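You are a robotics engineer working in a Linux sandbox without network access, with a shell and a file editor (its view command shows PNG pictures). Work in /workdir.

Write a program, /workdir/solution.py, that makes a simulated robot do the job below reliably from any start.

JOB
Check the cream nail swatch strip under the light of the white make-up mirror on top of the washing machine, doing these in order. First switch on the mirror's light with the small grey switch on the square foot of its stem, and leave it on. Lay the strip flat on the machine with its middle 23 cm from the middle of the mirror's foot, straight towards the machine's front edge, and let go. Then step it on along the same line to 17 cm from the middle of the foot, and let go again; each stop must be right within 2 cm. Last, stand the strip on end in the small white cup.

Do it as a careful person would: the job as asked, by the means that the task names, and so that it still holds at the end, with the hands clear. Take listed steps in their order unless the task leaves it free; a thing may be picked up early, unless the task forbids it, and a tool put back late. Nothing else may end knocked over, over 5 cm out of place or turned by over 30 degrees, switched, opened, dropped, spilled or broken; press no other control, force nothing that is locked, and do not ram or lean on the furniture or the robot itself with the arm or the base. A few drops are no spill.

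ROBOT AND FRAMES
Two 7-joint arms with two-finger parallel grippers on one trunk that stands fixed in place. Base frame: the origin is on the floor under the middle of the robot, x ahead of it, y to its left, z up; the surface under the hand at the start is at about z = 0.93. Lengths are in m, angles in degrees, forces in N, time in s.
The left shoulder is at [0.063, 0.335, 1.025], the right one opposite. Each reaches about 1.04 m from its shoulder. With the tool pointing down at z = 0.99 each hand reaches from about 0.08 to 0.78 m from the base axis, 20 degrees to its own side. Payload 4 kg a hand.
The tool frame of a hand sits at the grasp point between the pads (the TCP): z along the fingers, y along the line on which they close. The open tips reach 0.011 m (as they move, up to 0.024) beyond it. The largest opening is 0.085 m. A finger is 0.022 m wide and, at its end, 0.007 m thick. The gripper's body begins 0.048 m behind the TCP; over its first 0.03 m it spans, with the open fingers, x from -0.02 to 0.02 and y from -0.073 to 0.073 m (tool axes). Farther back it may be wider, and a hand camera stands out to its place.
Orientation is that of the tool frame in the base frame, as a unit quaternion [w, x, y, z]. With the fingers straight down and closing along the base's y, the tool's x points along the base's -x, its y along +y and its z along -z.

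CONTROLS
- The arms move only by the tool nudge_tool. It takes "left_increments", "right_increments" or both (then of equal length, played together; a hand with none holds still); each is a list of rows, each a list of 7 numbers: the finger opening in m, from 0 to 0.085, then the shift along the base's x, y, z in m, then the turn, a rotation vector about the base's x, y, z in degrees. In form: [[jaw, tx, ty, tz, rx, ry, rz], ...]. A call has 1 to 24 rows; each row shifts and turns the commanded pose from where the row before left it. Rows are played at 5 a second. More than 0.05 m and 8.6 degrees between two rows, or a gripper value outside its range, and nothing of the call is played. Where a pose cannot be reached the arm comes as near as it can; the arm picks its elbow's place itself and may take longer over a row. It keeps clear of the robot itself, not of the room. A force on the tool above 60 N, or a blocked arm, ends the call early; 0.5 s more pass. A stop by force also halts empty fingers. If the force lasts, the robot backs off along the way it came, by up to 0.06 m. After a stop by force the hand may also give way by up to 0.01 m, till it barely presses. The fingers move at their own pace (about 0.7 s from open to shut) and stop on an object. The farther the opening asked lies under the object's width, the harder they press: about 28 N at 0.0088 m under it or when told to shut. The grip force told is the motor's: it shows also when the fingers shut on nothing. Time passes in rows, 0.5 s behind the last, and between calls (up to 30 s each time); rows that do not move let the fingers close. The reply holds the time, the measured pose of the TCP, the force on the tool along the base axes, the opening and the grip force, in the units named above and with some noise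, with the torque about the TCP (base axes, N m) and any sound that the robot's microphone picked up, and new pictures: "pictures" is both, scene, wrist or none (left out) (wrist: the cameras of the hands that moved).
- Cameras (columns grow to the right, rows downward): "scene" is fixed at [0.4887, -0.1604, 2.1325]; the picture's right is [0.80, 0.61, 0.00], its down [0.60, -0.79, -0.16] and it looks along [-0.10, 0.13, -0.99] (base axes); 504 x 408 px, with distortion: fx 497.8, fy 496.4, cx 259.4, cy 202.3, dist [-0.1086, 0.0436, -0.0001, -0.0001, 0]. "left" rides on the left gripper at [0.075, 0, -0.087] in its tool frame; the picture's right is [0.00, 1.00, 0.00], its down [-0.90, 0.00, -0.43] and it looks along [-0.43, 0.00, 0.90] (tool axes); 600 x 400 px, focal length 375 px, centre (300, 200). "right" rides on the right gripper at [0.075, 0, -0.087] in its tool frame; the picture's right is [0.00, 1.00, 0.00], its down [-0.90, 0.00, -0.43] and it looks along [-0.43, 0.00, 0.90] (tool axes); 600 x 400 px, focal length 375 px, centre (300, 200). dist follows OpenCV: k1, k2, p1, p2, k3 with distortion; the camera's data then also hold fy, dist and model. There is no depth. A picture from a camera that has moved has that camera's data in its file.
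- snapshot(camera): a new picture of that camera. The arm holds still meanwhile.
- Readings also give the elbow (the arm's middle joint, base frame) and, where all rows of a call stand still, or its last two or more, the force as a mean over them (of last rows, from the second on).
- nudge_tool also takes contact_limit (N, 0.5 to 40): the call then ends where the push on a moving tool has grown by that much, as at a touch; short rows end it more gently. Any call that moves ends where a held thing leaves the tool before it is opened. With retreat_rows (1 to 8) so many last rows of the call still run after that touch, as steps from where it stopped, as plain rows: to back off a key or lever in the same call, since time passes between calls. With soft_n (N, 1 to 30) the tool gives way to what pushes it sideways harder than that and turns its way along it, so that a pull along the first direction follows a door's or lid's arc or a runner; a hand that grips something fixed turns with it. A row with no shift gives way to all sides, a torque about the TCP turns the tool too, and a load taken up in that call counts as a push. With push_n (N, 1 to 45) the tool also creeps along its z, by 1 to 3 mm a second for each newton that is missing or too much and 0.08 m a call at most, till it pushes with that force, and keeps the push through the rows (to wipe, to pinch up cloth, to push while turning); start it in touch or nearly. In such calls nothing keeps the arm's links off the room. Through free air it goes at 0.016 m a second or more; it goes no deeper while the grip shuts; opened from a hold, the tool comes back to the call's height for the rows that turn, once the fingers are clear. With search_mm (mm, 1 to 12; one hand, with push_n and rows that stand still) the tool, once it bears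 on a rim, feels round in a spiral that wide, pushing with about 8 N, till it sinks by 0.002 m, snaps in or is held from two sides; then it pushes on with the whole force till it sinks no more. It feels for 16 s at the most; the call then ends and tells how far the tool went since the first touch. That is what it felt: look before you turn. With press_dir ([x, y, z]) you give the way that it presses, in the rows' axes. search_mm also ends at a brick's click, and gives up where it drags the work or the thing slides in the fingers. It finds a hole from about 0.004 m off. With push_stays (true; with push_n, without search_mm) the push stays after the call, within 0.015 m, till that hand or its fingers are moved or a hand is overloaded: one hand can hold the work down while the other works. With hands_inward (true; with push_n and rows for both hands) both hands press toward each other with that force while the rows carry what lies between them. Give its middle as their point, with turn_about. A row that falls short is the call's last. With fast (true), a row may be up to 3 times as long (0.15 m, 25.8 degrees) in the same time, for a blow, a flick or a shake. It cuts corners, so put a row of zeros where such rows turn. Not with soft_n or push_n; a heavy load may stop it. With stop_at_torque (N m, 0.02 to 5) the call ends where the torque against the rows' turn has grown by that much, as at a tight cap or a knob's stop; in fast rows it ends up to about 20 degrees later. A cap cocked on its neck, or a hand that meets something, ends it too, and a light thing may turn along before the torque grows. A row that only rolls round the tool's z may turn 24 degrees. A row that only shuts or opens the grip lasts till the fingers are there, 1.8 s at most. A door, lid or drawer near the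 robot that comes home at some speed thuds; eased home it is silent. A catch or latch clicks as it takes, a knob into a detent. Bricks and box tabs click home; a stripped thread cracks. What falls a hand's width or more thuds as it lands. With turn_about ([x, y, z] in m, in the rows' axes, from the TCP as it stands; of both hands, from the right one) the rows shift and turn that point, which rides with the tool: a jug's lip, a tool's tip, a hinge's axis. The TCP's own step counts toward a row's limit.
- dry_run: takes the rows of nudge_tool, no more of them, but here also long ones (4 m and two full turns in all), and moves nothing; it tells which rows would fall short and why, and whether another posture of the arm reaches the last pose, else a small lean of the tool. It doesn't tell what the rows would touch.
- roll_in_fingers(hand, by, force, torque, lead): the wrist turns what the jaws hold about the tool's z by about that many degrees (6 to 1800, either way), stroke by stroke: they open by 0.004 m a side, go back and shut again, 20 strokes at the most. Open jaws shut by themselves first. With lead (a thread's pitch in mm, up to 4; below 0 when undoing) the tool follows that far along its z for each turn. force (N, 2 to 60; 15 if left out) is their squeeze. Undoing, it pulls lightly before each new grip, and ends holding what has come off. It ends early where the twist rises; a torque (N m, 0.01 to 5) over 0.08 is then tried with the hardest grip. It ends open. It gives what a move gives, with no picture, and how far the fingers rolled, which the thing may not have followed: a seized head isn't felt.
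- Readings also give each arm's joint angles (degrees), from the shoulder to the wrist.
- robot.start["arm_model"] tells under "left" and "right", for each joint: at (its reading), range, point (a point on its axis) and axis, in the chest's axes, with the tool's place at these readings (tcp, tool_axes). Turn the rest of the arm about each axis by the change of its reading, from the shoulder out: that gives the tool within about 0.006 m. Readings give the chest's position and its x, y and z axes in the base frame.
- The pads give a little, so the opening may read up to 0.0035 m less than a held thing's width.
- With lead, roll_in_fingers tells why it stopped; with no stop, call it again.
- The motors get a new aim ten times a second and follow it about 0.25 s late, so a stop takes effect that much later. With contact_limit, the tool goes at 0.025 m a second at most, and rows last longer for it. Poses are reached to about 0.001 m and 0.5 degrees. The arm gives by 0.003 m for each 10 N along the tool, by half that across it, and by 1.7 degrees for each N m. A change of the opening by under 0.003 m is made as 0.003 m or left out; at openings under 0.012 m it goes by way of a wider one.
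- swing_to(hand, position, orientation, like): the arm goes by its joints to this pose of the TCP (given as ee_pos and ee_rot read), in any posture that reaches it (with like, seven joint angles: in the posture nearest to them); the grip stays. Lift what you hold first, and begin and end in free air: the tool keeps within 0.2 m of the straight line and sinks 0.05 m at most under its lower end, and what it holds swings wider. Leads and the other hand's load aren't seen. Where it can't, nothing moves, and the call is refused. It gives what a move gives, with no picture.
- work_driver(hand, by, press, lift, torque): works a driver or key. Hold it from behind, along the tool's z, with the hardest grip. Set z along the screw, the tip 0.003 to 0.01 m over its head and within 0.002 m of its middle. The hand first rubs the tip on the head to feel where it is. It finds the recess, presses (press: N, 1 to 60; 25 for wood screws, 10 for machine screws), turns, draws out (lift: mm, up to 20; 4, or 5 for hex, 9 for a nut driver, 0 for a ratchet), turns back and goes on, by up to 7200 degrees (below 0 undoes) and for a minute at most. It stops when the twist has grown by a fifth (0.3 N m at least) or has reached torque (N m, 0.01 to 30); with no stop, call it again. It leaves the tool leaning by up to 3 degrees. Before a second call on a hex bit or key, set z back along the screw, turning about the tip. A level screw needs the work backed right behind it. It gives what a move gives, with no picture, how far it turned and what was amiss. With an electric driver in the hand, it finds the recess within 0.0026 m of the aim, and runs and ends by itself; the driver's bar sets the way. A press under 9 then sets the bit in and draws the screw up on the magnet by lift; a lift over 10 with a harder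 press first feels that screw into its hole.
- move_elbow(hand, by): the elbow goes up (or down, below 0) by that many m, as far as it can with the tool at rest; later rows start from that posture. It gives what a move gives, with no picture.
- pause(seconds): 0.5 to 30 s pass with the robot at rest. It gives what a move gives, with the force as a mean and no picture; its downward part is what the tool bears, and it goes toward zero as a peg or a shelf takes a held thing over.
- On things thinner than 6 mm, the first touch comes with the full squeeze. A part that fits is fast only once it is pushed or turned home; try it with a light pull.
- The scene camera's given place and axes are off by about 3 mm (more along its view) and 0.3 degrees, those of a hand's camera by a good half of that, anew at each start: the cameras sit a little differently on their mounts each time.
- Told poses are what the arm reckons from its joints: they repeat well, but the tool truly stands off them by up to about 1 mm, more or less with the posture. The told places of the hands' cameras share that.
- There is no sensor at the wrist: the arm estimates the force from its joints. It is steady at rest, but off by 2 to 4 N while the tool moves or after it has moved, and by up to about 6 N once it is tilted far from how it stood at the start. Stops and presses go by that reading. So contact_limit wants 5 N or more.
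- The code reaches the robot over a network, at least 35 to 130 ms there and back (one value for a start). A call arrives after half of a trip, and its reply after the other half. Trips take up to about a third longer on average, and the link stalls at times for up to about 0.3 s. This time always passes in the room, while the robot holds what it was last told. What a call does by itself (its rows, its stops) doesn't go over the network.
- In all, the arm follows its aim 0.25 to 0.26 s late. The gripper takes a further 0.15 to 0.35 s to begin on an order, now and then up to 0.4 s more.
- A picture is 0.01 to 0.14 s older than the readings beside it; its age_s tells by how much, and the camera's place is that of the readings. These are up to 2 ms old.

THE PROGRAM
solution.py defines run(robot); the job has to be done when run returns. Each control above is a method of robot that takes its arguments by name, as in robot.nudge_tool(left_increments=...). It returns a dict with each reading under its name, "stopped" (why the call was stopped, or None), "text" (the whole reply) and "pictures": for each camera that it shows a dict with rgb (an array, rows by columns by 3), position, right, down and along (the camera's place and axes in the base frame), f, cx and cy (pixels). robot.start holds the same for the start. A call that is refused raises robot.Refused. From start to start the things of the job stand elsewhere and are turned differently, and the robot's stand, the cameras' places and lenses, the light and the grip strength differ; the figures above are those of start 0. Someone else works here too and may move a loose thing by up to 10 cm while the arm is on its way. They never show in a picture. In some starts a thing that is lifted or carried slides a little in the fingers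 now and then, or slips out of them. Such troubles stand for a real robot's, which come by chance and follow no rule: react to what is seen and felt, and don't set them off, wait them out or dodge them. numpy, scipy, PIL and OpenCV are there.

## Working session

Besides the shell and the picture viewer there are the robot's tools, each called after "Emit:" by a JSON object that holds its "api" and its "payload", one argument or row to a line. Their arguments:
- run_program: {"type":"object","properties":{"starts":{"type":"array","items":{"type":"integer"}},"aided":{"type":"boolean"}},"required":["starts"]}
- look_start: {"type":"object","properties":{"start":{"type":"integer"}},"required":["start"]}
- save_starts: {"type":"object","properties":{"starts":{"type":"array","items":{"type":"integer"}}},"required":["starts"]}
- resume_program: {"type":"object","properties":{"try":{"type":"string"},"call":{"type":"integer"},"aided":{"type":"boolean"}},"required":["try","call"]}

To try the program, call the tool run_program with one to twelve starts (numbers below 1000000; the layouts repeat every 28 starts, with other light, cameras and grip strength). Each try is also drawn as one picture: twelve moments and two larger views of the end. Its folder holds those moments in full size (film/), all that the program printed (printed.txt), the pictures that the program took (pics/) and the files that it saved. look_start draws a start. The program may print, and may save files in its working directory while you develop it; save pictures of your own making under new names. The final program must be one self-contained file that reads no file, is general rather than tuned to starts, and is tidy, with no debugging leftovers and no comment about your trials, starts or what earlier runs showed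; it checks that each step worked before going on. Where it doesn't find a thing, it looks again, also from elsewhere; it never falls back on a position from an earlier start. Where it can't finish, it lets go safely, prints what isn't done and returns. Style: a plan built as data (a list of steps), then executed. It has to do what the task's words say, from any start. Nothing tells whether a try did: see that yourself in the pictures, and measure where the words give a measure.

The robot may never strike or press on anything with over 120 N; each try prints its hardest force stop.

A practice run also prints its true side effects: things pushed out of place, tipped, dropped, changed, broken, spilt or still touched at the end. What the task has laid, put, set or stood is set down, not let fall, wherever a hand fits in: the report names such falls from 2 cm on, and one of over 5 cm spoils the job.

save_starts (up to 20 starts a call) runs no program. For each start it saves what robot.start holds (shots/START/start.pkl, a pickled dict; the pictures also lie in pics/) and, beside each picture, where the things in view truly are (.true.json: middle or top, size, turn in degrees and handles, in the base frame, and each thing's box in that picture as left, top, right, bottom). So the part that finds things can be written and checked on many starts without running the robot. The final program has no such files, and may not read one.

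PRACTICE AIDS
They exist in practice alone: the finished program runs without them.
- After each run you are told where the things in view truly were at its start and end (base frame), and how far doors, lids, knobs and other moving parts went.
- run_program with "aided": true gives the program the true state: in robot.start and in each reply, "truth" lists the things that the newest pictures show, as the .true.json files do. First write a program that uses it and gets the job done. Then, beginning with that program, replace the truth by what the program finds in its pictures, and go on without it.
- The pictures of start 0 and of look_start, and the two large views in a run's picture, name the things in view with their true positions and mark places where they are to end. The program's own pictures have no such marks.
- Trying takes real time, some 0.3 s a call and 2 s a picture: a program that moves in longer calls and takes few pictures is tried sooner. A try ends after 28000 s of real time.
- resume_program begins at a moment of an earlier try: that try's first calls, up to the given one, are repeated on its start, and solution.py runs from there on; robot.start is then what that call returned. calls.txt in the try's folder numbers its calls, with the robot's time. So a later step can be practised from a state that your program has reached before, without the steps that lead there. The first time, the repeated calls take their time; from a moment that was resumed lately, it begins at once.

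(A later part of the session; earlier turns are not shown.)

Emit:
{"api": "run_program", "payload": {
  "starts": [137,138,114,133,125,118,119,120,121,122,123,124]
}}

```text
start 137: the program ran to its end; ended at 170 s after 74 calls; force stops 0; side effects: none; picture: runs/013_start137/film.png
truly, at the start (base frame, m): mirror light switch middle [0.89, -0.073, 0.958], turned to -0.0 degrees (shut 0.0, open 24.0); nail swatch middle [0.426, -0.252, 0.937], turned 90.0 degrees; washer top top [0.675, -0.075, 0.93], turned -90.0 degrees; rinsing cup middle [0.657, 0.158, 0.968], turned 42.0 degrees; washer soap drawer middle [0.427, 0.141, 0.85], slid to 0.0 (shut 0.0, open 0.2); washer program dial middle [0.336, -0.07, 0.856], turned to -0.0 degrees (shut 0.0, open 315.0); washer power button middle [0.344, -0.255, 0.84], slid to -0.0 (shut 0.0, open 0.002); washer start button middle [0.344, -0.36, 0.84], slid to -0.0 (shut 0.0, open 0.002)
truly, at the end (base frame, m): mirror light switch middle [0.89, -0.071, 0.958], turned to 24.0 degrees (shut 0.0, open 24.0); nail swatch middle [0.661, 0.158, 0.989], turned -150.0 degrees; washer top top [0.675, -0.075, 0.93], turned -90.0 degrees; rinsing cup middle [0.657, 0.158, 0.968], turned 42.0 degrees; lint screen middle [0.5, -0.59, 0.954], turned 0.0 degrees; dryer water tank middle [0.418, -0.532, 0.848], slid to 0.0 (shut 0.0, open 0.2); gel polish pot middle [0.69, -0.36, 0.939], turned 0.0 degrees; washer soap drawer middle [0.427, 0.141, 0.85], slid to 0.0 (shut 0.0, open 0.2); dryer program dial middle [0.336, -0.745, 0.856], turned to -0.0 degrees (shut 0.0, open 315.0); lint ball middle [0.44, -0.79, 0.935], turned 0.0 degrees
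truly, parts that move: mirror light switch turns from 0 (shut) to 24 (open) degrees: -0 at the start, -0 to 24 on the way, 24 at the end; washer soap drawer slides from 0 (shut) to 200 (open) mm: 0 at the start, 0 to 0 on the way, 0 at the end; washer program dial turns from 0 (shut) to 315 (open) degrees: -0 at the start, -0 to -0 on the way, -0 at the end; washer power button slides from 0 (shut) to 2 (open) mm: -0 at the start, -0 to -0 on the way, -0 at the end; washer start button slides from 0 (shut) to 2 (open) mm: -0 at the start, -0 to -0 on the way, -0 at the end; dryer water tank slides from 0 (shut) to 200 (open) mm: 0 at the start, 0 to 0 on the way, 0 at the end; make-up mirror lid turns from 0 (shut) to 92 (open) degrees: -0 at the start, -0 to -0 on the way, -0 at the end; make-up mirror head turns from 0 (shut) to 60 (open) degrees: 0 at the start, 0 to 0 on the way, 0 at the end
Done: switch on the mirror's light
Done: lay the strip 23 cm from the mirror's foot
Done: step the strip on to 17 cm from the mirror's foot
Done: stand the strip on end in the cup

start 138: the program ran to its end; ended at 160 s after 74 calls; force stops 0; side effects: none; picture: runs/013_start138/film.png
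truly, at the start (base frame, m): mirror light switch middle [0.872, 0.004, 0.958], turned to -0.0 degrees (shut 0.0, open 24.0); nail swatch middle [0.646, -0.096, 0.937], turned 90.0 degrees; washer top top [0.725, 0.025, 0.93], turned -90.0 degrees; rinsing cup middle [0.544, 0.308, 0.968], turned 143.0 degrees; washer power button middle [0.394, -0.155, 0.84], slid to -0.0 (shut 0.0, open 0.002); washer start button middle [0.394, -0.26, 0.84], slid to -0.0 (shut 0.0, open 0.002); washer program dial middle [0.386, 0.03, 0.856], turned to -0.0 degrees (shut 0.0, open 315.0); washer soap drawer middle [0.477, 0.241, 0.85], slid to 0.0 (shut 0.0, open 0.2)
truly, at the end (base frame, m): mirror light switch middle [0.872, 0.006, 0.958], turned to 23.9 degrees (shut 0.0, open 24.0); nail swatch middle [0.544, 0.304, 0.989], turned -30.0 degrees; washer top top [0.725, 0.025, 0.93], turned -90.0 degrees; rinsing cup middle [0.544, 0.308, 0.968], turned 143.0 degrees; lint screen middle [0.55, -0.49, 0.954], turned 0.0 degrees; dryer water tank middle [0.468, -0.432, 0.848], slid to 0.0 (shut 0.0, open 0.2); washer start button middle [0.394, -0.26, 0.84], slid to -0.0 (shut 0.0, open 0.002); dryer program dial middle [0.386, -0.645, 0.856], turned to -0.0 degrees (shut 0.0, open 315.0); washer soap drawer middle [0.477, 0.241, 0.85], slid to 0.0 (shut 0.0, open 0.2); washer power button middle [0.394, -0.155, 0.84], slid to -0.0 (shut 0.0, open 0.002)
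truly, parts that move: mirror light switch turns from 0 (shut) to 24 (open) degrees: -0 at the start, -0 to 24 on the way, 23.9 at the end; washer power button slides from 0 (shut) to 2 (open) mm: -0 at the start, -0 to -0 on the way, -0 at the end; washer start button slides from 0 (shut) to 2 (open) mm: -0 at the start, -0 to -0 on the way, -0 at the end; washer program dial turns from 0 (shut) to 315 (open) degrees: -0 at the start, -0 to -0 on the way, -0 at the end; washer soap drawer slides from 0 (shut) to 200 (open) mm: 0 at the start, 0 to 0 on the way, 0 at the end; dryer water tank slides from 0 (shut) to 200 (open) mm: 0 at the start, 0 to 0 on the way, 0 at the end; make-up mirror head turns from 0 (shut) to 60 (open) degrees: 0 at the start, 0 to 0 on the way, 0 at the end; make-up mirror lid turns from 0 (shut) to 92 (open) degrees: -0 at the start, -0 to -0 on the way, -0 at the end
Done: switch on the mirror's light
Done: lay the strip 23 cm from the mirror's foot
Done: step the strip on to 17 cm from the mirror's foot
Done: stand the strip on end in the cup

start 114: the program ran to its end; ended at 185 s after 79 calls; force stops 0; side effects: none; picture: runs/013_start114/film.png
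truly, at the start (base frame, m): mirror light switch middle [0.716, 0.011, 0.958], turned to -0.0 degrees (shut 0.0, open 24.0); nail swatch middle [0.587, -0.238, 0.937], turned 90.0 degrees; washer top top [0.625, -0.075, 0.93], turned -90.0 degrees; rinsing cup middle [0.341, 0.082, 0.968], turned -164.0 degrees; make-up mirror head middle [0.679, 0.07, 1.13], turned to 0.0 degrees (shut 0.0, open 60.0); washer soap drawer middle [0.377, 0.141, 0.85], slid to 0.0 (shut 0.0, open 0.2); washer program dial middle [0.286, -0.07, 0.856], turned to -0.0 degrees (shut 0.0, open 315.0); washer power button middle [0.294, -0.255, 0.84], slid to -0.0 (shut 0.0, open 0.002); gel polish pot middle [0.532, -0.36, 0.939], turned 0.0 degrees; make-up mirror lid middle [0.649, 0.008, 0.956], turned to -0.0 degrees (shut 0.0, open 92.0); washer start button middle [0.294, -0.36, 0.84], slid to -0.0 (shut 0.0, open 0.002); make-up mirror middle [0.679, 0.044, 1.03], turned 0.0 degrees
truly, at the end (base frame, m): mirror light switch middle [0.716, 0.012, 0.958], turned to 24.0 degrees (shut 0.0, open 24.0); nail swatch middle [0.337, 0.086, 0.989], turned 30.0 degrees; washer top top [0.625, -0.075, 0.93], turned -90.0 degrees; rinsing cup middle [0.341, 0.082, 0.968], turned -164.0 degrees; gel polish pot middle [0.532, -0.36, 0.939], turned 0.0 degrees; lint screen middle [0.45, -0.59, 0.954], turned 0.0 degrees; dryer water tank middle [0.368, -0.532, 0.848], slid to 0.0 (shut 0.0, open 0.2); water heater dial middle [0.435, 0.698, 0.96], turned to 90.0 degrees (shut 0.0, open 180.0); washer soap drawer middle [0.377, 0.141, 0.85], slid to 0.0 (shut 0.0, open 0.2); dryer program dial middle [0.286, -0.745, 0.856], turned to -0.0 degrees (shut 0.0, open 315.0)
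truly, parts that move: mirror light switch turns from 0 (shut) to 24 (open) degrees: -0 at the start, -0 to 24 on the way, 24 at the end; make-up mirror head turns from 0 (shut) to 60 (open) degrees: 0 at the start, 0 to 0 on the way, 0 at the end; washer soap drawer slides from 0 (shut) to 200 (open) mm: 0 at the start, 0 to 0 on the way, 0 at the end; washer program dial turns from 0 (shut) to 315 (open) degrees: -0 at the start, -0 to -0 on the way, -0 at the end; washer power button slides from 0 (shut) to 2 (open) mm: -0 at the start, -0 to -0 on the way, -0 at the end; make-up mirror lid turns from 0 (shut) to 92 (open) degrees: -0 at the start, -0 to -0 on the way, -0 at the end; washer start button slides from 0 (shut) to 2 (open) mm: -0 at the start, -0 to -0 on the way, -0 at the end; water heater dial turns from 0 (shut) to 180 (open) degrees: 90 at the start, 90 to 90 on the way, 90 at the end
Done: switch on the mirror's light
Done: lay the strip 23 cm from the mirror's foot
Done: step the strip on to 17 cm from the mirror's foot
Done: stand the strip on end in the cup

start 133: the program ran to its end; ended at 383 s after 148 calls; force stops 0; side effects: none; picture: runs/013_start133/film.png
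truly, at the start (base frame, m): mirror light switch middle [0.695, 0.08, 0.958], turned to -0.0 degrees (shut 0.0, open 24.0); nail swatch middle [0.464, 0.032, 0.937], turned 90.0 degrees; washer top top [0.625, 0.025, 0.93], turned -90.0 degrees; rinsing cup middle [0.331, 0.151, 0.968], turned 91.0 degrees; make-up mirror head middle [0.658, 0.139, 1.13], turned to 0.0 degrees (shut 0.0, open 60.0); washer soap drawer middle [0.377, 0.241, 0.85], slid to 0.0 (shut 0.0, open 0.2); washer program dial middle [0.286, 0.03, 0.856], turned to -0.0 degrees (shut 0.0, open 315.0); gel polish pot middle [0.519, -0.26, 0.939], turned 0.0 degrees; make-up mirror lid middle [0.628, 0.077, 0.956], turned to -0.0 degrees (shut 0.0, open 92.0); washer power button middle [0.294, -0.155, 0.84], slid to -0.0 (shut 0.0, open 0.002); make-up mirror middle [0.658, 0.113, 1.03], turned 0.0 degrees; washer start button middle [0.294, -0.26, 0.84], slid to -0.0 (shut 0.0, open 0.002)
truly, at the end (base frame, m): mirror light switch middle [0.695, 0.082, 0.958], turned to 24.0 degrees (shut 0.0, open 24.0); nail swatch middle [0.332, 0.15, 0.989], turned -11.0 degrees; washer top top [0.625, 0.025, 0.93], turned -90.0 degrees; rinsing cup middle [0.331, 0.151, 0.968], turned 91.0 degrees; lint screen middle [0.45, -0.49, 0.954], turned 0.0 degrees; dryer water tank middle [0.368, -0.432, 0.848], slid to 0.0 (shut 0.0, open 0.2); gel polish pot middle [0.519, -0.26, 0.939], turned 0.0 degrees; lint ball middle [0.42, -0.65, 0.935], turned 150.0 degrees; washer soap drawer middle [0.377, 0.241, 0.85], slid to 0.0 (shut 0.0, open 0.2); dryer program dial middle [0.286, -0.645, 0.856], turned to -0.0 degrees (shut 0.0, open 315.0); lint ball middle [0.52, -0.68, 0.935], turned 100.0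 degrees; make-up mirror head middle [0.658, 0.139, 1.13], turned to 0.0 degrees (shut 0.0, open 60.0); water heater dial middle [0.435, 0.798, 0.96], turned to 90.0 degrees (shut 0.0, open 180.0)
truly, parts that move: mirror light switch turns from 0 (shut) to 24 (open) degrees: -0 at the start, -0 to 24 on the way, 24 at the end; make-up mirror head turns from 0 (shut) to 60 (open) degrees: 0 at the start, 0 to 0 on the way, 0 at the end; washer soap drawer slides from 0 (shut) to 200 (open) mm: 0 at the start, 0 to 0 on the way, 0 at the end; washer program dial turns from 0 (shut) to 315 (open) degrees: -0 at the start, -0 to -0 on the way, -0 at the end; make-up mirror lid turns from 0 (shut) to 92 (open) degrees: -0 at the start, -0 to -0 on the way, -0 at the end; washer power button slides from 0 (shut) to 2 (open) mm: -0 at the start, -0 to -0 on the way, -0 at the end; washer start button slides from 0 (shut) to 2 (open) mm: -0 at the start, -0 to -0 on the way, -0 at the end; water heater dial turns from 0 (shut) to 180 (open) degrees: 90 at the start, 90 to 90 on the way, 90 at the end
Done: switch on the mirror's light
Done: lay the strip 23 cm from the mirror's foot
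Done: step the strip on to 17 cm from the mirror's foot
Setback while trying to stand the strip on end in the cup: stopped in row 11 (right hand): the held thing left the tool; the commanded pose is now the measured one
Setback while trying to stand the strip on end in the cup: there is no way to the strip
Done: stand the strip on end in the cup

start 125: the program ran to its end; ended at 161 s after 73 calls; force stops 0; side effects: none; picture: runs/013_start125/film.png
truly, at the start (base frame, m): mirror light switch middle [0.684, -0.096, 0.958], turned to -0.0 degrees (shut 0.0, open 24.0); nail swatch middle [0.633, -0.155, 0.937], turned 90.0 degrees; washer top top [0.675, -0.025, 0.93], turned -90.0 degrees; rinsing cup middle [0.436, 0.208, 0.968], turned 159.0 degrees; make-up mirror head middle [0.647, -0.037, 1.13], turned to 0.0 degrees (shut 0.0, open 60.0); washer power button middle [0.344, -0.205, 0.84], slid to -0.0 (shut 0.0, open 0.002); washer start button middle [0.344, -0.31, 0.84], slid to -0.0 (shut 0.0, open 0.002); washer program dial middle [0.336, -0.02, 0.856], turned to -0.0 degrees (shut 0.0, open 315.0); washer soap drawer middle [0.427, 0.191, 0.85], slid to 0.0 (shut 0.0, open 0.2); make-up mirror lid middle [0.617, -0.099, 0.956], turned to -0.0 degrees (shut 0.0, open 92.0); make-up mirror middle [0.647, -0.063, 1.03], turned 0.0 degrees
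truly, at the end (base frame, m): mirror light switch middle [0.684, -0.094, 0.958], turned to 24.0 degrees (shut 0.0, open 24.0); nail swatch middle [0.439, 0.202, 0.989], turned -150.0 degrees; washer top top [0.675, -0.025, 0.93], turned -90.0 degrees; rinsing cup middle [0.436, 0.208, 0.968], turned 159.0 degrees; lint screen middle [0.5, -0.54, 0.954], turned 0.0 degrees; dryer water tank middle [0.418, -0.482, 0.848], slid to 0.0 (shut 0.0, open 0.2); washer soap drawer middle [0.427, 0.191, 0.85], slid to 0.0 (shut 0.0, open 0.2); lint ball middle [0.44, -0.74, 0.935], turned 0.0 degrees; dryer program dial middle [0.336, -0.695, 0.856], turned to -0.0 degrees (shut 0.0, open 315.0); water heater dial middle [0.485, 0.748, 0.96], turned to 90.0 degrees (shut 0.0, open 180.0)
truly, parts that move: mirror light switch turns from 0 (shut) to 24 (open) degrees: -0 at the start, -0 to 24 on the way, 24 at the end; make-up mirror head turns from 0 (shut) to 60 (open) degrees: 0 at the start, 0 to 0 on the way, 0 at the end; washer power button slides from 0 (shut) to 2 (open) mm: -0 at the start, -0 to -0 on the way, -0 at the end; washer start button slides from 0 (shut) to 2 (open) mm: -0 at the start, -0 to -0 on the way, -0 at the end; washer program dial turns from 0 (shut) to 315 (open) degrees: -0 at the start, -0 to -0 on the way, -0 at the end; washer soap drawer slides from 0 (shut) to 200 (open) mm: 0 at the start, 0 to 0 on the way, 0 at the end; make-up mirror lid turns from 0 (shut) to 92 (open) degrees: -0 at the start, -0 to -0 on the way, -0 at the end; water heater dial turns from 0 (shut) to 180 (open) degrees: 90 at the start, 90 to 90 on the way, 90 at the end
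Done: switch on the mirror's light
Done: lay the strip 23 cm from the mirror's foot
Done: step the strip on to 17 cm from the mirror's foot
Done: stand the strip on end in the cup

start 118: the program ran to its end; ended at 166 s after 82 calls; force stops 0; side effects: none; picture: runs/013_start118/film.png
truly, at the start (base frame, m): mirror light switch middle [0.682, -0.107, 0.958], turned to -0.0 degrees (shut 0.0, open 24.0); nail swatch middle [0.408, -0.264, 0.937], turned 90.0 degrees; washer top top [0.675, -0.025, 0.93], turned -90.0 degrees; rinsing cup middle [0.448, 0.135, 0.968], turned 113.0 degrees; make-up mirror head middle [0.645, -0.048, 1.13], turned to 0.0 degrees (shut 0.0, open 60.0); washer program dial middle [0.336, -0.02, 0.856], turned to -0.0 degrees (shut 0.0, open 315.0); washer soap drawer middle [0.427, 0.191, 0.85], slid to 0.0 (shut 0.0, open 0.2); washer power button middle [0.344, -0.205, 0.84], slid to -0.0 (shut 0.0, open 0.002); washer start button middle [0.344, -0.31, 0.84], slid to -0.0 (shut 0.0, open 0.002); make-up mirror lid middle [0.615, -0.11, 0.956], turned to -0.0 degrees (shut 0.0, open 92.0); make-up mirror middle [0.645, -0.074, 1.03], turned 0.0 degrees
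truly, at the end (base frame, m): mirror light switch middle [0.682, -0.105, 0.958], turned to 24.0 degrees (shut 0.0, open 24.0); nail swatch middle [0.448, 0.132, 0.989], turned -30.0 degrees; washer top top [0.675, -0.025, 0.93], turned -90.0 degrees; rinsing cup middle [0.448, 0.135, 0.968], turned 113.0 degrees; lint screen middle [0.5, -0.54, 0.954], turned 0.0 degrees; dryer water tank middle [0.418, -0.482, 0.848], slid to 0.0 (shut 0.0, open 0.2); washer power button middle [0.344, -0.205, 0.84], slid to -0.0 (shut 0.0, open 0.002); lint ball middle [0.47, -0.7, 0.935], turned 150.0 degrees; washer soap drawer middle [0.427, 0.191, 0.85], slid to 0.0 (shut 0.0, open 0.2); lint ball middle [0.44, -0.74, 0.935], turned 0.0 degrees; dryer program dial middle [0.336, -0.695, 0.856], turned to -0.0 degrees (shut 0.0, open 315.0); gel polish pot middle [0.687, -0.31, 0.939], turned 0.0 degrees; lint ball middle [0.57, -0.73, 0.935], turned 100.0 degrees
truly, parts that move: mirror light switch turns from 0 (shut) to 24 (open) degrees: -0 at the start, -0 to 24 on the way, 24 at the end; make-up mirror head turns from 0 (shut) to 60 (open) degrees: 0 at the start, 0 to 0 on the way, 0 at the end; washer program dial turns from 0 (shut) to 315 (open) degrees: -0 at the start, -0 to -0 on the way, -0 at the end; washer soap drawer slides from 0 (shut) to 200 (open) mm: 0 at the start, 0 to 0 on the way, 0 at the end; washer power button slides from 0 (shut) to 2 (open) mm: -0 at the start, -0 to -0 on the way, -0 at the end; washer start button slides from 0 (shut) to 2 (open) mm: -0 at the start, -0 to -0 on the way, -0 at the end; make-up mirror lid turns from 0 (shut) to 92 (open) degrees: -0 at the start, -0 to -0 on the way, -0 at the end; dryer water tank slides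 from 0 (shut) to 200 (open) mm: 0 at the start, 0 to 0 on the way, 0 at the end
Done: switch on the mirror's light
Done: lay the strip 23 cm from the mirror's foot
Done: step the strip on to 17 cm from the mirror's foot
Done: stand the strip on end in the cup

start 119: the program ran to its end; ended at 180 s after 89 calls; force stops 0; side effects: none; picture: runs/013_start119/film.png
truly, at the start (base frame, m): mirror light switch middle [0.909, 0.003, 0.958], turned to -0.0 degrees (shut 0.0, open 24.0); nail swatch middle [0.479, -0.243, 0.937], turned 90.0 degrees; washer top top [0.675, 0.025, 0.93], turned -90.0 degrees; rinsing cup middle [0.489, 0.308, 0.968], turned -94.0 degrees; washer power button middle [0.344, -0.155, 0.84], slid to -0.0 (shut 0.0, open 0.002); washer program dial middle [0.336, 0.03, 0.856], turned to -0.0 degrees (shut 0.0, open 315.0); washer soap drawer middle [0.427, 0.241, 0.85], slid to 0.0 (shut 0.0, open 0.2); washer start button middle [0.344, -0.26, 0.84], slid to -0.0 (shut 0.0, open 0.002); gel polish pot middle [0.671, -0.26, 0.939], turned 0.0 degrees
truly, at the end (base frame, m): mirror light switch middle [0.909, 0.004, 0.958], turned to 24.0 degrees (shut 0.0, open 24.0); nail swatch middle [0.495, 0.314, 0.989], turned -30.0 degrees; washer top top [0.675, 0.025, 0.93], turned -90.0 degrees; rinsing cup middle [0.489, 0.308, 0.968], turned -94.0 degrees; lint screen middle [0.5, -0.49, 0.954], turned 0.0 degrees; dryer water tank middle [0.418, -0.432, 0.848], slid to 0.0 (shut 0.0, open 0.2); lint ball middle [0.47, -0.65, 0.935], turned 150.0 degrees; washer soap drawer middle [0.427, 0.241, 0.85], slid to 0.0 (shut 0.0, open 0.2); dryer program dial middle [0.336, -0.645, 0.856], turned to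 -0.0 degrees (shut 0.0, open 315.0); gel polish pot middle [0.671, -0.26, 0.939], turned 0.0 degrees
truly, parts that move: mirror light switch turns from 0 (shut) to 24 (open) degrees: -0 at the start, -0 to 24 on the way, 24 at the end; washer power button slides from 0 (shut) to 2 (open) mm: -0 at the start, -0 to -0 on the way, -0 at the end; washer program dial turns from 0 (shut) to 315 (open) degrees: -0 at the start, -0 to -0 on the way, -0 at the end; washer soap drawer slides from 0 (shut) to 200 (open) mm: 0 at the start, 0 to 0 on the way, 0 at the end; washer start button slides from 0 (shut) to 2 (open) mm: -0 at the start, -0 to -0 on the way, -0 at the end; dryer water tank slides from 0 (shut) to 200 (open) mm: 0 at the start, 0 to 0 on the way, 0 at the end; make-up mirror lid turns from 0 (shut) to 92 (open) degrees: -0 at the start, -0 to -0 on the way, -0 at the end; make-up mirror head turns from 0 (shut) to 60 (open) degrees: 0 at the start, 0 to 0 on the way, 0 at the end
Done: switch on the mirror's light
Done: lay the strip 23 cm from the mirror's foot
Done: step the strip on to 17 cm from the mirror's foot
Done: stand the strip on end in the cup

start 120: the program ran to its end; ended at 360 s after 169 calls; force stops 0; side effects: none; picture: runs/013_start120/film.png
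truly, at the start (base frame, m): mirror light switch middle [0.919, -0.045, 0.958], turned to -0.0 degrees (shut 0.0, open 24.0); nail swatch middle [0.439, 0.079, 0.937], turned 90.0 degrees; washer top top [0.675, 0.025, 0.93], turned -90.0 degrees; rinsing cup middle [0.584, 0.1, 0.968], turned 178.0 degrees; washer program dial middle [0.336, 0.03, 0.856], turned to -0.0 degrees (shut 0.0, open 315.0); washer soap drawer middle [0.427, 0.241, 0.85], slid to 0.0 (shut 0.0, open 0.2); washer power button middle [0.344, -0.155, 0.84], slid to -0.0 (shut 0.0, open 0.002); washer start button middle [0.344, -0.26, 0.84], slid to -0.0 (shut 0.0, open 0.002); gel polish pot middle [0.663, -0.26, 0.939], turned 0.0 degrees
truly, at the end (base frame, m): mirror light switch middle [0.919, -0.044, 0.958], turned to 23.8 degrees (shut 0.0, open 24.0); nail swatch middle [0.583, 0.107, 0.989], turned 151.0 degrees; washer top top [0.675, 0.025, 0.93], turned -90.0 degrees; rinsing cup middle [0.584, 0.104, 0.968], turned 178.0 degrees; lint screen middle [0.5, -0.49, 0.954], turned 0.0 degrees; dryer water tank middle [0.418, -0.432, 0.848], slid to 0.0 (shut 0.0, open 0.2); lint ball middle [0.47, -0.65, 0.935], turned 150.0 degrees; washer soap drawer middle [0.427, 0.241, 0.85], slid to 0.0 (shut 0.0, open 0.2); dryer program dial middle [0.336, -0.645, 0.856], turned to -0.0 degrees (shut 0.0, open 315.0); washer power button middle [0.344, -0.155, 0.84], slid to -0.0 (shut 0.0, open 0.002); gel polish pot middle [0.663, -0.26, 0.939], turned 0.0 degrees
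truly, parts that move: mirror light switch turns from 0 (shut) to 24 (open) degrees: -0 at the start, -0 to 24 on the way, 23.8 at the end; washer program dial turns from 0 (shut) to 315 (open) degrees: -0 at the start, -0 to -0 on the way, -0 at the end; washer soap drawer slides from 0 (shut) to 200 (open) mm: 0 at the start, 0 to 0 on the way, 0 at the end; washer power button slides from 0 (shut) to 2 (open) mm: -0 at the start, -0 to -0 on the way, -0 at the end; washer start button slides from 0 (shut) to 2 (open) mm: -0 at the start, -0 to -0 on the way, -0 at the end; dryer water tank slides from 0 (shut) to 200 (open) mm: 0 at the start, 0 to 0 on the way, 0 at the end; make-up mirror head turns from 0 (shut) to 60 (open) degrees: 0 at the start, 0 to 0 on the way, 0 at the end; make-up mirror lid turns from 0 (shut) to 92 (open) degrees: -0 at the start, -0 to -0 on the way, -0 at the end
Done: switch on the mirror's light
Setback while trying to lay the strip 23 cm from the mirror's foot: the mirror isn't where it was expected
Done: lay the strip 23 cm from the mirror's foot
Done: step the strip on to 17 cm from the mirror's foot
Setback while trying to stand the strip on end in the cup: stopped in row 12 (right hand): the held thing left the tool; the commanded pose is now the measured one
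Done: stand the strip on end in the cup

start 121: the program ran to its end; ended at 157 s after 71 calls; force stops 0; side effects: none; picture: runs/013_start121/film.png
truly, at the start (base frame, m): mirror light switch middle [0.777, -0.159, 0.958], turned to -0.0 degrees (shut 0.0, open 24.0); nail swatch middle [0.516, -0.217, 0.937], turned 90.0 degrees; washer top top [0.625, -0.025, 0.93], turned -90.0 degrees; rinsing cup middle [0.534, 0.099, 0.968], turned 66.0 degrees; washer soap drawer middle [0.377, 0.191, 0.85], slid to 0.0 (shut 0.0, open 0.2); washer program dial middle [0.286, -0.02, 0.856], turned to -0.0 degrees (shut 0.0, open 315.0); washer power button middle [0.294, -0.205, 0.84], slid to -0.0 (shut 0.0, open 0.002); washer start button middle [0.294, -0.31, 0.84], slid to -0.0 (shut 0.0, open 0.002); gel polish pot middle [0.607, -0.31, 0.939], turned 0.0 degrees; make-up mirror head middle [0.74, -0.1, 1.13], turned to 0.0 degrees (shut 0.0, open 60.0)
truly, at the end (base frame, m): mirror light switch middle [0.777, -0.157, 0.958], turned to 24.0 degrees (shut 0.0, open 24.0); nail swatch middle [0.539, 0.096, 0.989], turned -170.0 degrees; washer top top [0.625, -0.025, 0.93], turned -90.0 degrees; rinsing cup middle [0.534, 0.099, 0.968], turned 66.0 degrees; lint screen middle [0.45, -0.54, 0.954], turned 0.0 degrees; dryer water tank middle [0.368, -0.482, 0.848], slid to 0.0 (shut 0.0, open 0.2); gel polish pot middle [0.607, -0.31, 0.939], turned 0.0 degrees; washer soap drawer middle [0.377, 0.191, 0.85], slid to 0.0 (shut 0.0, open 0.2); dryer program dial middle [0.286, -0.695, 0.856], turned to -0.0 degrees (shut 0.0, open 315.0)
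truly, parts that move: mirror light switch turns from 0 (shut) to 24 (open) degrees: -0 at the start, -0 to 24 on the way, 24 at the end; washer soap drawer slides from 0 (shut) to 200 (open) mm: 0 at the start, 0 to 0 on the way, 0 at the end; washer program dial turns from 0 (shut) to 315 (open) degrees: -0 at the start, -0 to -0 on the way, -0 at the end; washer power button slides from 0 (shut) to 2 (open) mm: -0 at the start, -0 to -0 on the way, -0 at the end; washer start button slides from 0 (shut) to 2 (open) mm: -0 at the start, -0 to -0 on the way, -0 at the end; make-up mirror head turns from 0 (shut) to 60 (open) degrees: 0 at the start, 0 to 0 on the way, 0 at the end; dryer water tank slides from 0 (shut) to 200 (open) mm: 0 at the start, 0 to 0 on the way, 0 at the end; make-up mirror lid turns from 0 (shut) to 92 (open) degrees: -0 at the start, -0 to -0 on the way, -0 at the end
Done: switch on the mirror's light
Done: lay the strip 23 cm from the mirror's foot
Done: step the strip on to 17 cm from the mirror's foot
Done: stand the strip on end in the cup

start 122: the program ran to its end; ended at 155 s after 75 calls; force stops 0; side effects: none; picture: runs/013_start122/film.png
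truly, at the start (base frame, m): mirror light switch middle [0.891, -0.113, 0.958], turned to -0.0 degrees (shut 0.0, open 24.0); nail swatch middle [0.526, -0.194, 0.937], turned 90.0 degrees; washer top top [0.725, -0.025, 0.93], turned -90.0 degrees; rinsing cup middle [0.779, 0.148, 0.968], turned 166.0 degrees; washer program dial middle [0.386, -0.02, 0.856], turned to -0.0 degrees (shut 0.0, open 315.0); washer power button middle [0.394, -0.205, 0.84], slid to -0.0 (shut 0.0, open 0.002); washer soap drawer middle [0.477, 0.191, 0.85], slid to 0.0 (shut 0.0, open 0.2); washer start button middle [0.394, -0.31, 0.84], slid to -0.0 (shut 0.0, open 0.002)
truly, at the end (base frame, m): mirror light switch middle [0.891, -0.111, 0.958], turned to 24.0 degrees (shut 0.0, open 24.0); nail swatch middle [0.781, 0.147, 0.989], turned -130.0 degrees; washer top top [0.725, -0.025, 0.93], turned -90.0 degrees; rinsing cup middle [0.78, 0.148, 0.968], turned 166.0 degrees; lint screen middle [0.55, -0.54, 0.954], turned 0.0 degrees; washer start button middle [0.394, -0.31, 0.84], slid to -0.0 (shut 0.0, open 0.002); dryer water tank middle [0.468, -0.482, 0.848], slid to 0.0 (shut 0.0, open 0.2); washer power button middle [0.394, -0.205, 0.84], slid to -0.0 (shut 0.0, open 0.002); lint ball middle [0.52, -0.7, 0.935], turned 150.0 degrees; washer soap drawer middle [0.477, 0.191, 0.85], slid to 0.0 (shut 0.0, open 0.2); dryer program dial middle [0.386, -0.695, 0.856], turned to -0.0 degrees (shut 0.0, open 315.0)
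truly, parts that move: mirror light switch turns from 0 (shut) to 24 (open) degrees: -0 at the start, -0 to 24 on the way, 24 at the end; washer program dial turns from 0 (shut) to 315 (open) degrees: -0 at the start, -0 to -0 on the way, -0 at the end; washer power button slides from 0 (shut) to 2 (open) mm: -0 at the start, -0 to -0 on the way, -0 at the end; washer soap drawer slides from 0 (shut) to 200 (open) mm: 0 at the start, 0 to 0 on the way, 0 at the end; washer start button slides from 0 (shut) to 2 (open) mm: -0 at the start, -0 to -0 on the way, -0 at the end; dryer water tank slides from 0 (shut) to 200 (open) mm: 0 at the start, 0 to 0 on the way, 0 at the end; dryer program dial turns from 0 (shut) to 315 (open) degrees: -0 at the start, -0 to -0 on the way, -0 at the end; make-up mirror lid turns from 0 (shut) to 92 (open) degrees: -0 at the start, -0 to -0 on the way, -0 at the end
Done: switch on the mirror's light
Done: lay the strip 23 cm from the mirror's foot
Done: step the strip on to 17 cm from the mirror's foot
Done: stand the strip on end in the cup

start 123: the program ran to its end; ended at 165 s after 73 calls; force stops 0; side effects: none; picture: runs/013_start123/film.png
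truly, at the start (base frame, m): mirror light switch middle [0.775, 0.012, 0.958], turned to -0.0 degrees (shut 0.0, open 24.0); nail swatch middle [0.418, -0.206, 0.937], turned 90.0 degrees; washer top top [0.675, -0.025, 0.93], turned -90.0 degrees; rinsing cup middle [0.652, 0.167, 0.968], turned -67.0 degrees; washer soap drawer middle [0.427, 0.191, 0.85], slid to 0.0 (shut 0.0, open 0.2); washer program dial middle [0.336, -0.02, 0.856], turned to -0.0 degrees (shut 0.0, open 315.0); washer power button middle [0.344, -0.205, 0.84], slid to -0.0 (shut 0.0, open 0.002); make-up mirror head middle [0.738, 0.071, 1.13], turned to 0.0 degrees (shut 0.0, open 60.0); washer start button middle [0.344, -0.31, 0.84], slid to -0.0 (shut 0.0, open 0.002)
truly, at the end (base frame, m): mirror light switch middle [0.773, 0.007, 0.958], turned to 23.9 degrees (shut 0.0, open 24.0); nail swatch middle [0.65, 0.169, 0.989], turned -129.0 degrees; washer top top [0.675, -0.025, 0.93], turned -90.0 degrees; rinsing cup middle [0.652, 0.167, 0.968], turned -67.0 degrees; lint screen middle [0.5, -0.54, 0.954], turned 0.0 degrees; dryer water tank middle [0.418, -0.482, 0.848], slid to 0.0 (shut 0.0, open 0.2); washer soap drawer middle [0.427, 0.191, 0.85], slid to 0.0 (shut 0.0, open 0.2); dryer program dial middle [0.336, -0.695, 0.856], turned to -0.0 degrees (shut 0.0, open 315.0); gel polish pot middle [0.699, -0.31, 0.939], turned 0.0 degrees
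truly, parts that move: mirror light switch turns from 0 (shut) to 24 (open) degrees: -0 at the start, -0 to 24 on the way, 23.9 at the end; washer soap drawer slides from 0 (shut) to 200 (open) mm: 0 at the start, 0 to 0 on the way, 0 at the end; washer program dial turns from 0 (shut) to 315 (open) degrees: -0 at the start, -0 to -0 on the way, -0 at the end; washer power button slides from 0 (shut) to 2 (open) mm: -0 at the start, -0 to -0 on the way, -0 at the end; make-up mirror head turns from 0 (shut) to 60 (open) degrees: 0 at the start, 0 to 0 on the way, 0 at the end; washer start button slides from 0 (shut) to 2 (open) mm: -0 at the start, -0 to -0 on the way, -0 at the end; dryer water tank slides from 0 (shut) to 200 (open) mm: 0 at the start, 0 to 0 on the way, 0 at the end; dryer program dial turns from 0 (shut) to 315 (open) degrees: -0 at the start, -0 to -0 on the way, -0 at the end
Done: switch on the mirror's light
Done: lay the strip 23 cm from the mirror's foot
Done: step the strip on to 17 cm from the mirror's foot
Done: stand the strip on end in the cup

start 124: the program ran to its end; ended at 159 s after 72 calls; force stops 0; side effects: none; picture: runs/013_start124/film.png
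truly, at the start (base frame, m): mirror light switch middle [0.712, -0.001, 0.958], turned to -0.0 degrees (shut 0.0, open 24.0); nail swatch middle [0.52, -0.051, 0.937], turned 90.0 degrees; washer top top [0.625, -0.025, 0.93], turned -90.0 degrees; rinsing cup middle [0.461, 0.158, 0.968], turned 123.0 degrees; washer soap drawer middle [0.377, 0.191, 0.85], slid to 0.0 (shut 0.0, open 0.2); make-up mirror head middle [0.675, 0.058, 1.13], turned to 0.0 degrees (shut 0.0, open 60.0); washer power button middle [0.294, -0.205, 0.84], slid to -0.0 (shut 0.0, open 0.002); washer program dial middle [0.286, -0.02, 0.856], turned to -0.0 degrees (shut 0.0, open 315.0); washer start button middle [0.294, -0.31, 0.84], slid to -0.0 (shut 0.0, open 0.002); gel polish pot middle [0.611, -0.31, 0.939], turned 0.0 degrees; make-up mirror lid middle [0.645, -0.004, 0.956], turned to -0.0 degrees (shut 0.0, open 92.0); make-up mirror middle [0.675, 0.032, 1.03], turned 0.0 degrees
truly, at the end (base frame, m): mirror light switch middle [0.711, -0.002, 0.958], turned to 24.0 degrees (shut 0.0, open 24.0); nail swatch middle [0.46, 0.159, 0.989], turned -50.0 degrees; washer top top [0.625, -0.025, 0.93], turned -90.0 degrees; rinsing cup middle [0.461, 0.158, 0.968], turned 123.0 degrees; lint screen middle [0.45, -0.54, 0.954], turned 0.0 degrees; dryer water tank middle [0.368, -0.482, 0.848], slid to 0.0 (shut 0.0, open 0.2); lint ball middle [0.42, -0.7, 0.935], turned 150.0 degrees; gel polish pot middle [0.611, -0.31, 0.939], turned 0.0 degrees; washer soap drawer middle [0.377, 0.191, 0.85], slid to 0.0 (shut 0.0, open 0.2); lint ball middle [0.39, -0.74, 0.935], turned 0.0 degrees; water heater dial middle [0.435, 0.748, 0.96], turned to 90.0 degrees (shut 0.0, open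 180.0); dryer program dial middle [0.286, -0.695, 0.856], turned to -0.0 degrees (shut 0.0, open 315.0); lint ball middle [0.52, -0.73, 0.935], turned 100.0 degrees; lint ball middle [0.45, -0.78, 0.935], turned 50.0 degrees
truly, parts that move: mirror light switch turns from 0 (shut) to 24 (open) degrees: -0 at the start, -0 to 24 on the way, 24 at the end; washer soap drawer slides from 0 (shut) to 200 (open) mm: 0 at the start, 0 to 0 on the way, 0 at the end; make-up mirror head turns from 0 (shut) to 60 (open) degrees: 0 at the start, 0 to 0 on the way, 0 at the end; washer power button slides from 0 (shut) to 2 (open) mm: -0 at the start, -0 to -0 on the way, -0 at the end; washer program dial turns from 0 (shut) to 315 (open) degrees: -0 at the start, -0 to -0 on the way, -0 at the end; washer start button slides from 0 (shut) to 2 (open) mm: -0 at the start, -0 to -0 on the way, -0 at the end; make-up mirror lid turns from 0 (shut) to 92 (open) degrees: -0 at the start, -0 to -0 on the way, -0 at the end; water heater dial turns from 0 (shut) to 180 (open) degrees: 90 at the start, 90 to 90 on the way, 90 at the end
Done: switch on the mirror's light
Done: lay the strip 23 cm from the mirror's foot
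Done: step the strip on to 17 cm from the mirror's foot
Done: stand the strip on end in the cup
```

View /workdir/runs/013_start133/film.png

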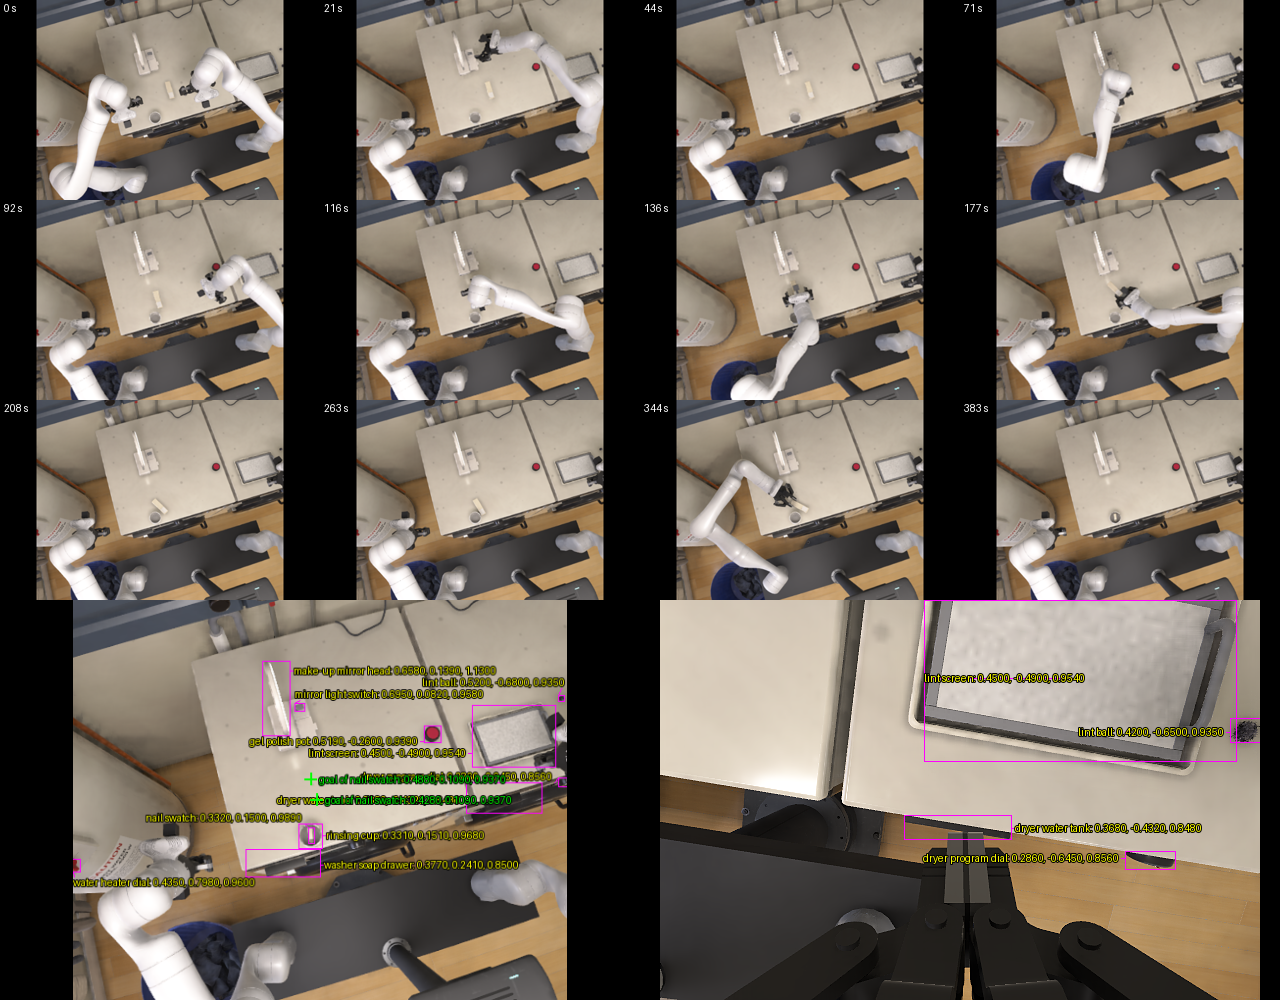

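```bash
cd /workdir; cut -c1-200 runs/013_start133/calls.txt | sed -n '60,150p'; ls runs/013_start133/pics | grep png | tr '\n' ' '
```

```text
60 136.0 s nudge_tool
61 136.1 s snapshot
62 138.1 s nudge_tool
63 142.0 s nudge_tool
64 142.0 s snapshot
65 144.8 s nudge_tool
66 146.4 s nudge_tool
67 147.7 s nudge_tool
68 149.3 s nudge_tool
69 152.1 s nudge_tool
70 153.8 s nudge_tool
71 155.0 s nudge_tool
72 156.7 s nudge_tool
73 158.1 s nudge_tool
74 158.1 s snapshot
75 166.2 s nudge_tool
76 167.7 s swing_to
77 171.7 s nudge_tool
78 171.8 s snapshot
79 173.6 s nudge_tool
80 177.4 s nudge_tool
81 177.5 s snapshot
82 180.5 s nudge_tool
83 181.8 s nudge_tool
84 183.2 s nudge_tool
85 183.2 s snapshot
86 188.5 s nudge_tool
87 191.2 s nudge_tool
88 195.3 s nudge_tool
89 199.3 s nudge_tool
90 207.7 s swing_to
91 207.7 s snapshot
92 235.9 s nudge_tool
93 235.9 s snapshot
94 238.5 s nudge_tool
95 242.4 s nudge_tool
96 242.5 s snapshot
97 245.4 s nudge_tool
98 247.0 s nudge_tool
99 248.3 s nudge_tool
100 249.5 s nudge_tool
101 252.3 s nudge_tool
102 254.1 s nudge_tool
103 255.2 s nudge_tool
104 257.0 s nudge_tool
105 258.7 s nudge_tool
106 258.8 s snapshot
107 262.1 s nudge_tool
108 263.2 s swing_to
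109 263.2 s snapshot
110 293.1 s nudge_tool
111 293.1 s snapshot
112 294.9 s nudge_tool
113 298.9 s nudge_tool
114 298.9 s snapshot
115 301.9 s nudge_tool
116 303.7 s nudge_tool
117 305.1 s nudge_tool
118 307.1 s nudge_tool
119 309.8 s nudge_tool
120 311.6 s nudge_tool
121 312.7 s nudge_tool
122 314.5 s nudge_tool
123 316.1 s nudge_tool
124 316.1 s snapshot
125 326.8 s nudge_tool
126 330.9 s nudge_tool
127 330.9 s snapshot
128 333.5 s nudge_tool
129 337.4 s nudge_tool
130 337.4 s snapshot
131 340.4 s nudge_tool
132 342.2 s nudge_tool
133 343.6 s nudge_tool
134 343.6 s snapshot
135 348.5 s nudge_tool
136 352.4 s nudge_tool
137 352.4 s snapshot
138 355.9 s nudge_tool
139 355.9 s snapshot
140 359.5 s nudge_tool
141 362.9 s nudge_tool
142 364.4 s nudge_tool
143 366.6 s nudge_tool
144 367.3 s nudge_tool
145 372.1 s nudge_tool
146 376.7 s nudge_tool
147 383.2 s swing_to
148 383.3 s snapshot
000_left.png 000_right.png 000_scene.png 005_scene.png 008_right.png 012_right.png 019_right.png 020_scene.png 026_left.png 030_left.png 043_left.png 044_scene.png 045_scene.png 052_right.png 056_right.png 069_right.png 070_scene.png 071_scene.png 079_left.png 082_left.png 094_left.png 099_right.png 103_right.png 107_scene.png 115_scene.png 118_left.png 121_left.png 132_left.png 136_scene.png 139_left.png 142_left.png 153_left.png 157_left.png 160_left.png 164_scene.png 167_left.png 169_left.png 180_scene.png 
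```

View /workdir/runs/013_start120/film.png

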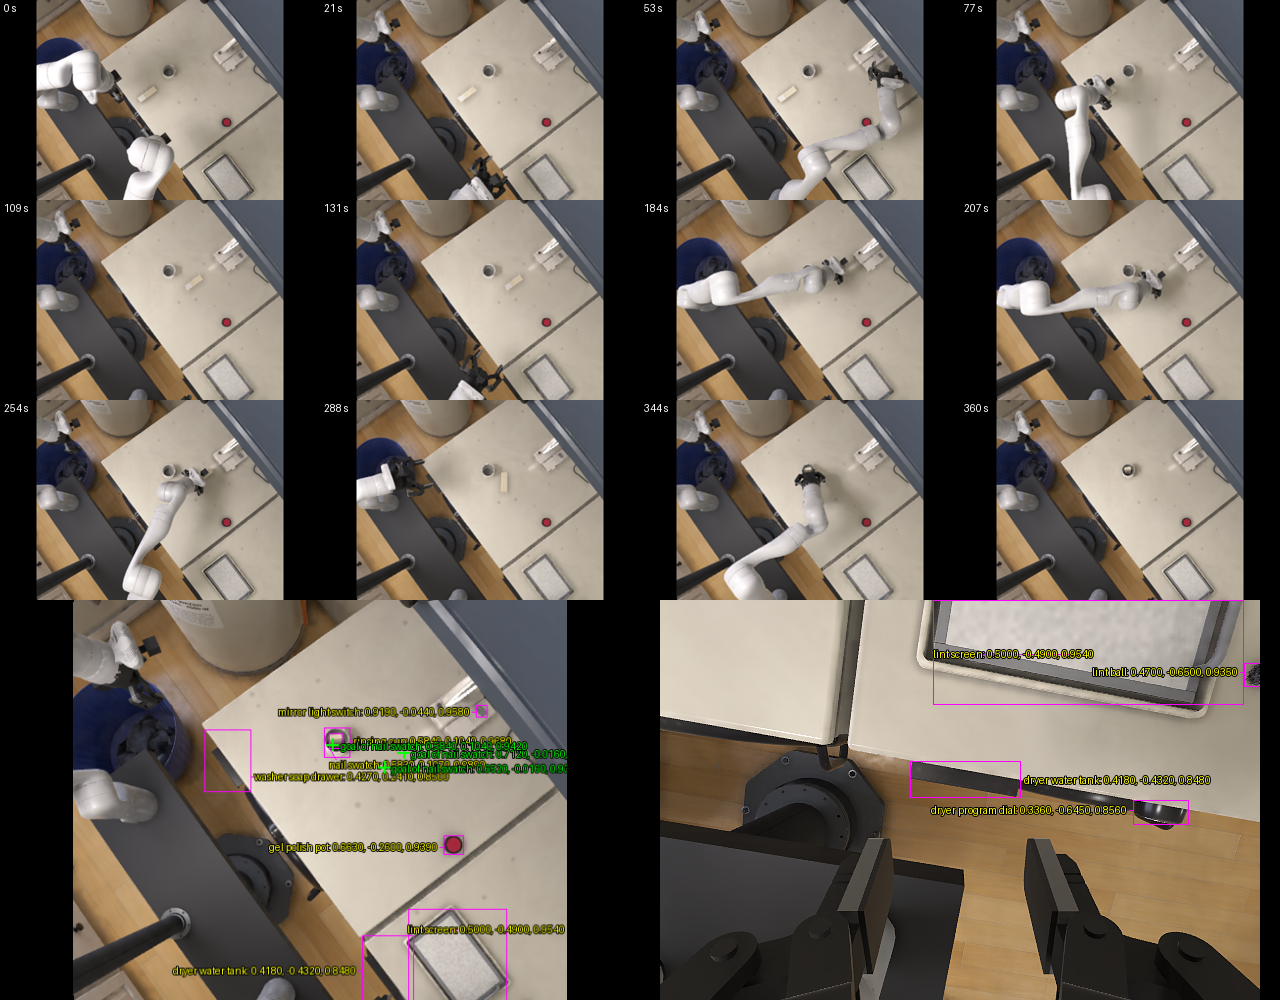

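```bash
cd /workdir; cut -c1-60 runs/013_start120/calls.txt | awk '{printf "%s:%s:%s ", $1,$2,substr($4,1,4)}'; echo; ls runs/013_start120/pics | grep png | tr '\n' ' '; cat runs/013_start120/pics/005_scene.json | head -30; ls runs/013_start120/film
```

```text
1:7.0:swin 2:13.8:swin 3:13.9:snap 4:18.5:nudg 5:18.5:snap 6:21.3:nudg 7:21.3:snap 8:23.5:nudg 9:23.5:snap 10:30.4:nudg 11:34.1:nudg 12:34.2:snap 13:36.7:nudg 14:41.1:nudg 15:41.2:snap 16:44.4:nudg 17:46.1:nudg 18:47.1:nudg 19:49.0:nudg 20:51.0:nudg 21:51.0:snap 22:51.4:snap 23:52.6:snap 24:59.9:nudg 25:66.1:swin 26:66.2:snap 27:70.3:nudg 28:70.4:snap 29:77.3:nudg 30:77.4:snap 31:79.2:nudg 32:84.0:nudg 33:84.0:snap 34:87.0:nudg 35:88.4:nudg 36:89.9:nudg 37:93.3:nudg 38:96.0:nudg 39:97.4:nudg 40:99.3:nudg 41:101.1:nudg 42:102.7:nudg 43:102.8:snap 44:103.0:snap 45:109.3:nudg 46:111.7:swin 47:116.2:nudg 48:116.2:snap 49:120.7:nudg 50:121.5:nudg 51:122.3:swin 52:122.4:snap 53:126.2:nudg 54:126.3:snap 55:128.5:nudg 56:128.5:snap 57:130.7:nudg 58:130.7:snap 59:139.8:nudg 60:139.9:snap 61:147.5:nudg 62:149.9:swin 63:154.0:nudg 64:154.0:snap 65:155.9:nudg 66:159.9:nudg 67:159.9:snap 68:161.3:nudg 69:161.4:snap 70:164.6:nudg 71:166.2:nudg 72:166.3:snap 73:174.0:nudg 74:174.1:snap 75:175.7:nudg 76:179.6:nudg 77:179.7:snap 78:182.6:nudg 79:184.0:nudg 80:185.4:nudg 81:186.4:nudg 82:189.1:nudg 83:190.5:nudg 84:191.8:nudg 85:193.6:nudg 86:195.2:nudg 87:195.2:snap 88:195.5:snap 89:195.7:snap 90:201.6:nudg 91:201.7:snap 92:203.5:nudg 93:207.4:nudg 94:207.5:snap 95:210.5:nudg 96:212.1:nudg 97:213.4:nudg 98:214.4:nudg 99:217.2:nudg 100:219.2:nudg 101:220.3:nudg 102:222.1:nudg 103:223.7:nudg 104:223.7:snap 105:224.0:snap 106:224.1:snap 107:236.3:nudg 108:237.3:swin 109:241.7:nudg 110:241.7:snap 111:244.4:nudg 112:248.2:nudg 113:248.3:snap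 114:251.3:nudg 115:252.8:nudg 116:254.2:nudg 117:254.3:snap 118:259.7:nudg 119:262.5:nudg 120:266.5:nudg 121:270.3:nudg 122:272.0:swin 123:272.1:snap 124:273.1:snap 125:275.2:nudg 126:275.3:snap 127:276.7:nudg 128:276.8:snap 129:278.2:nudg 130:278.3:snap 131:280.5:nudg 132:282.5:swin 133:284.6:nudg 134:284.7:snap 135:286.1:nudg 136:286.2:snap 137:287.7:nudg 138:287.7:snap 139:287.8:snap 140:290.8:nudg 141:292.8:swin 142:292.8:snap 143:295.6:nudg 144:295.7:snap 145:297.9:nudg 146:298.0:snap 147:312.0:nudg 148:314.0:nudg 149:314.0:snap 150:315.9:nudg 151:319.7:nudg 152:319.8:snap 153:322.8:nudg 154:324.3:nudg 155:325.7:nudg 156:325.8:snap 157:329.9:nudg 158:333.3:nudg 159:333.3:snap 160:337.4:nudg 161:337.4:snap 162:341.0:nudg 163:344.4:nudg 164:345.8:nudg 165:347.9:nudg 166:352.1:nudg 167:356.1:nudg 168:359.9:swin 169:360.0:snap 
000_left.png 000_right.png 000_scene.png 005_scene.png 007_right.png 010_right.png 012_right.png 016_right.png 020_right.png 028_right.png 029_scene.png 030_scene.png 035_scene.png 037_right.png 040_right.png 044_right.png 057_right.png 058_scene.png 064_left.png 069_scene.png 071_right.png 073_right.png 076_right.png 079_right.png 084_left.png 088_left.png 090_scene.png 093_left.png 096_left.png 099_left.png 111_left.png 112_scene.png 113_scene.png 115_left.png 119_left.png 130_left.png 131_scene.png 132_scene.png 137_right.png 140_right.png 145_scene.png 152_scene.png 153_scene.png 155_right.png 157_right.png 159_right.png 163_left.png 165_left.png 168_left.png 169_scene.png 172_scene.png 174_right.png 176_right.png 180_right.png 183_right.png 187_scene.png 190_right.png 192_right.png 201_scene.png {"position": [0.4301, -0.08, 2.1164], "right": [0.7966, -0.6045, 0.0], "down": [-0.602, -0.7933, -0.0908], "along": [0.0549, 0.0723, -0.9959], "f":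 497.8, "cx": 259.4, "cy": 202.3, "fy": 496.4, "dist": [-0.1086, 0.0436, -0.0001, -0.0001, 0], "model": "radial", "age_s": 0.076}00_0s.png
01_21s.png
02_53s.png
03_77s.png
04_109s.png
05_131s.png
06_184s.png
07_207s.png
08_254s.png
09_288s.png
10_344s.png
11_360s.png
```

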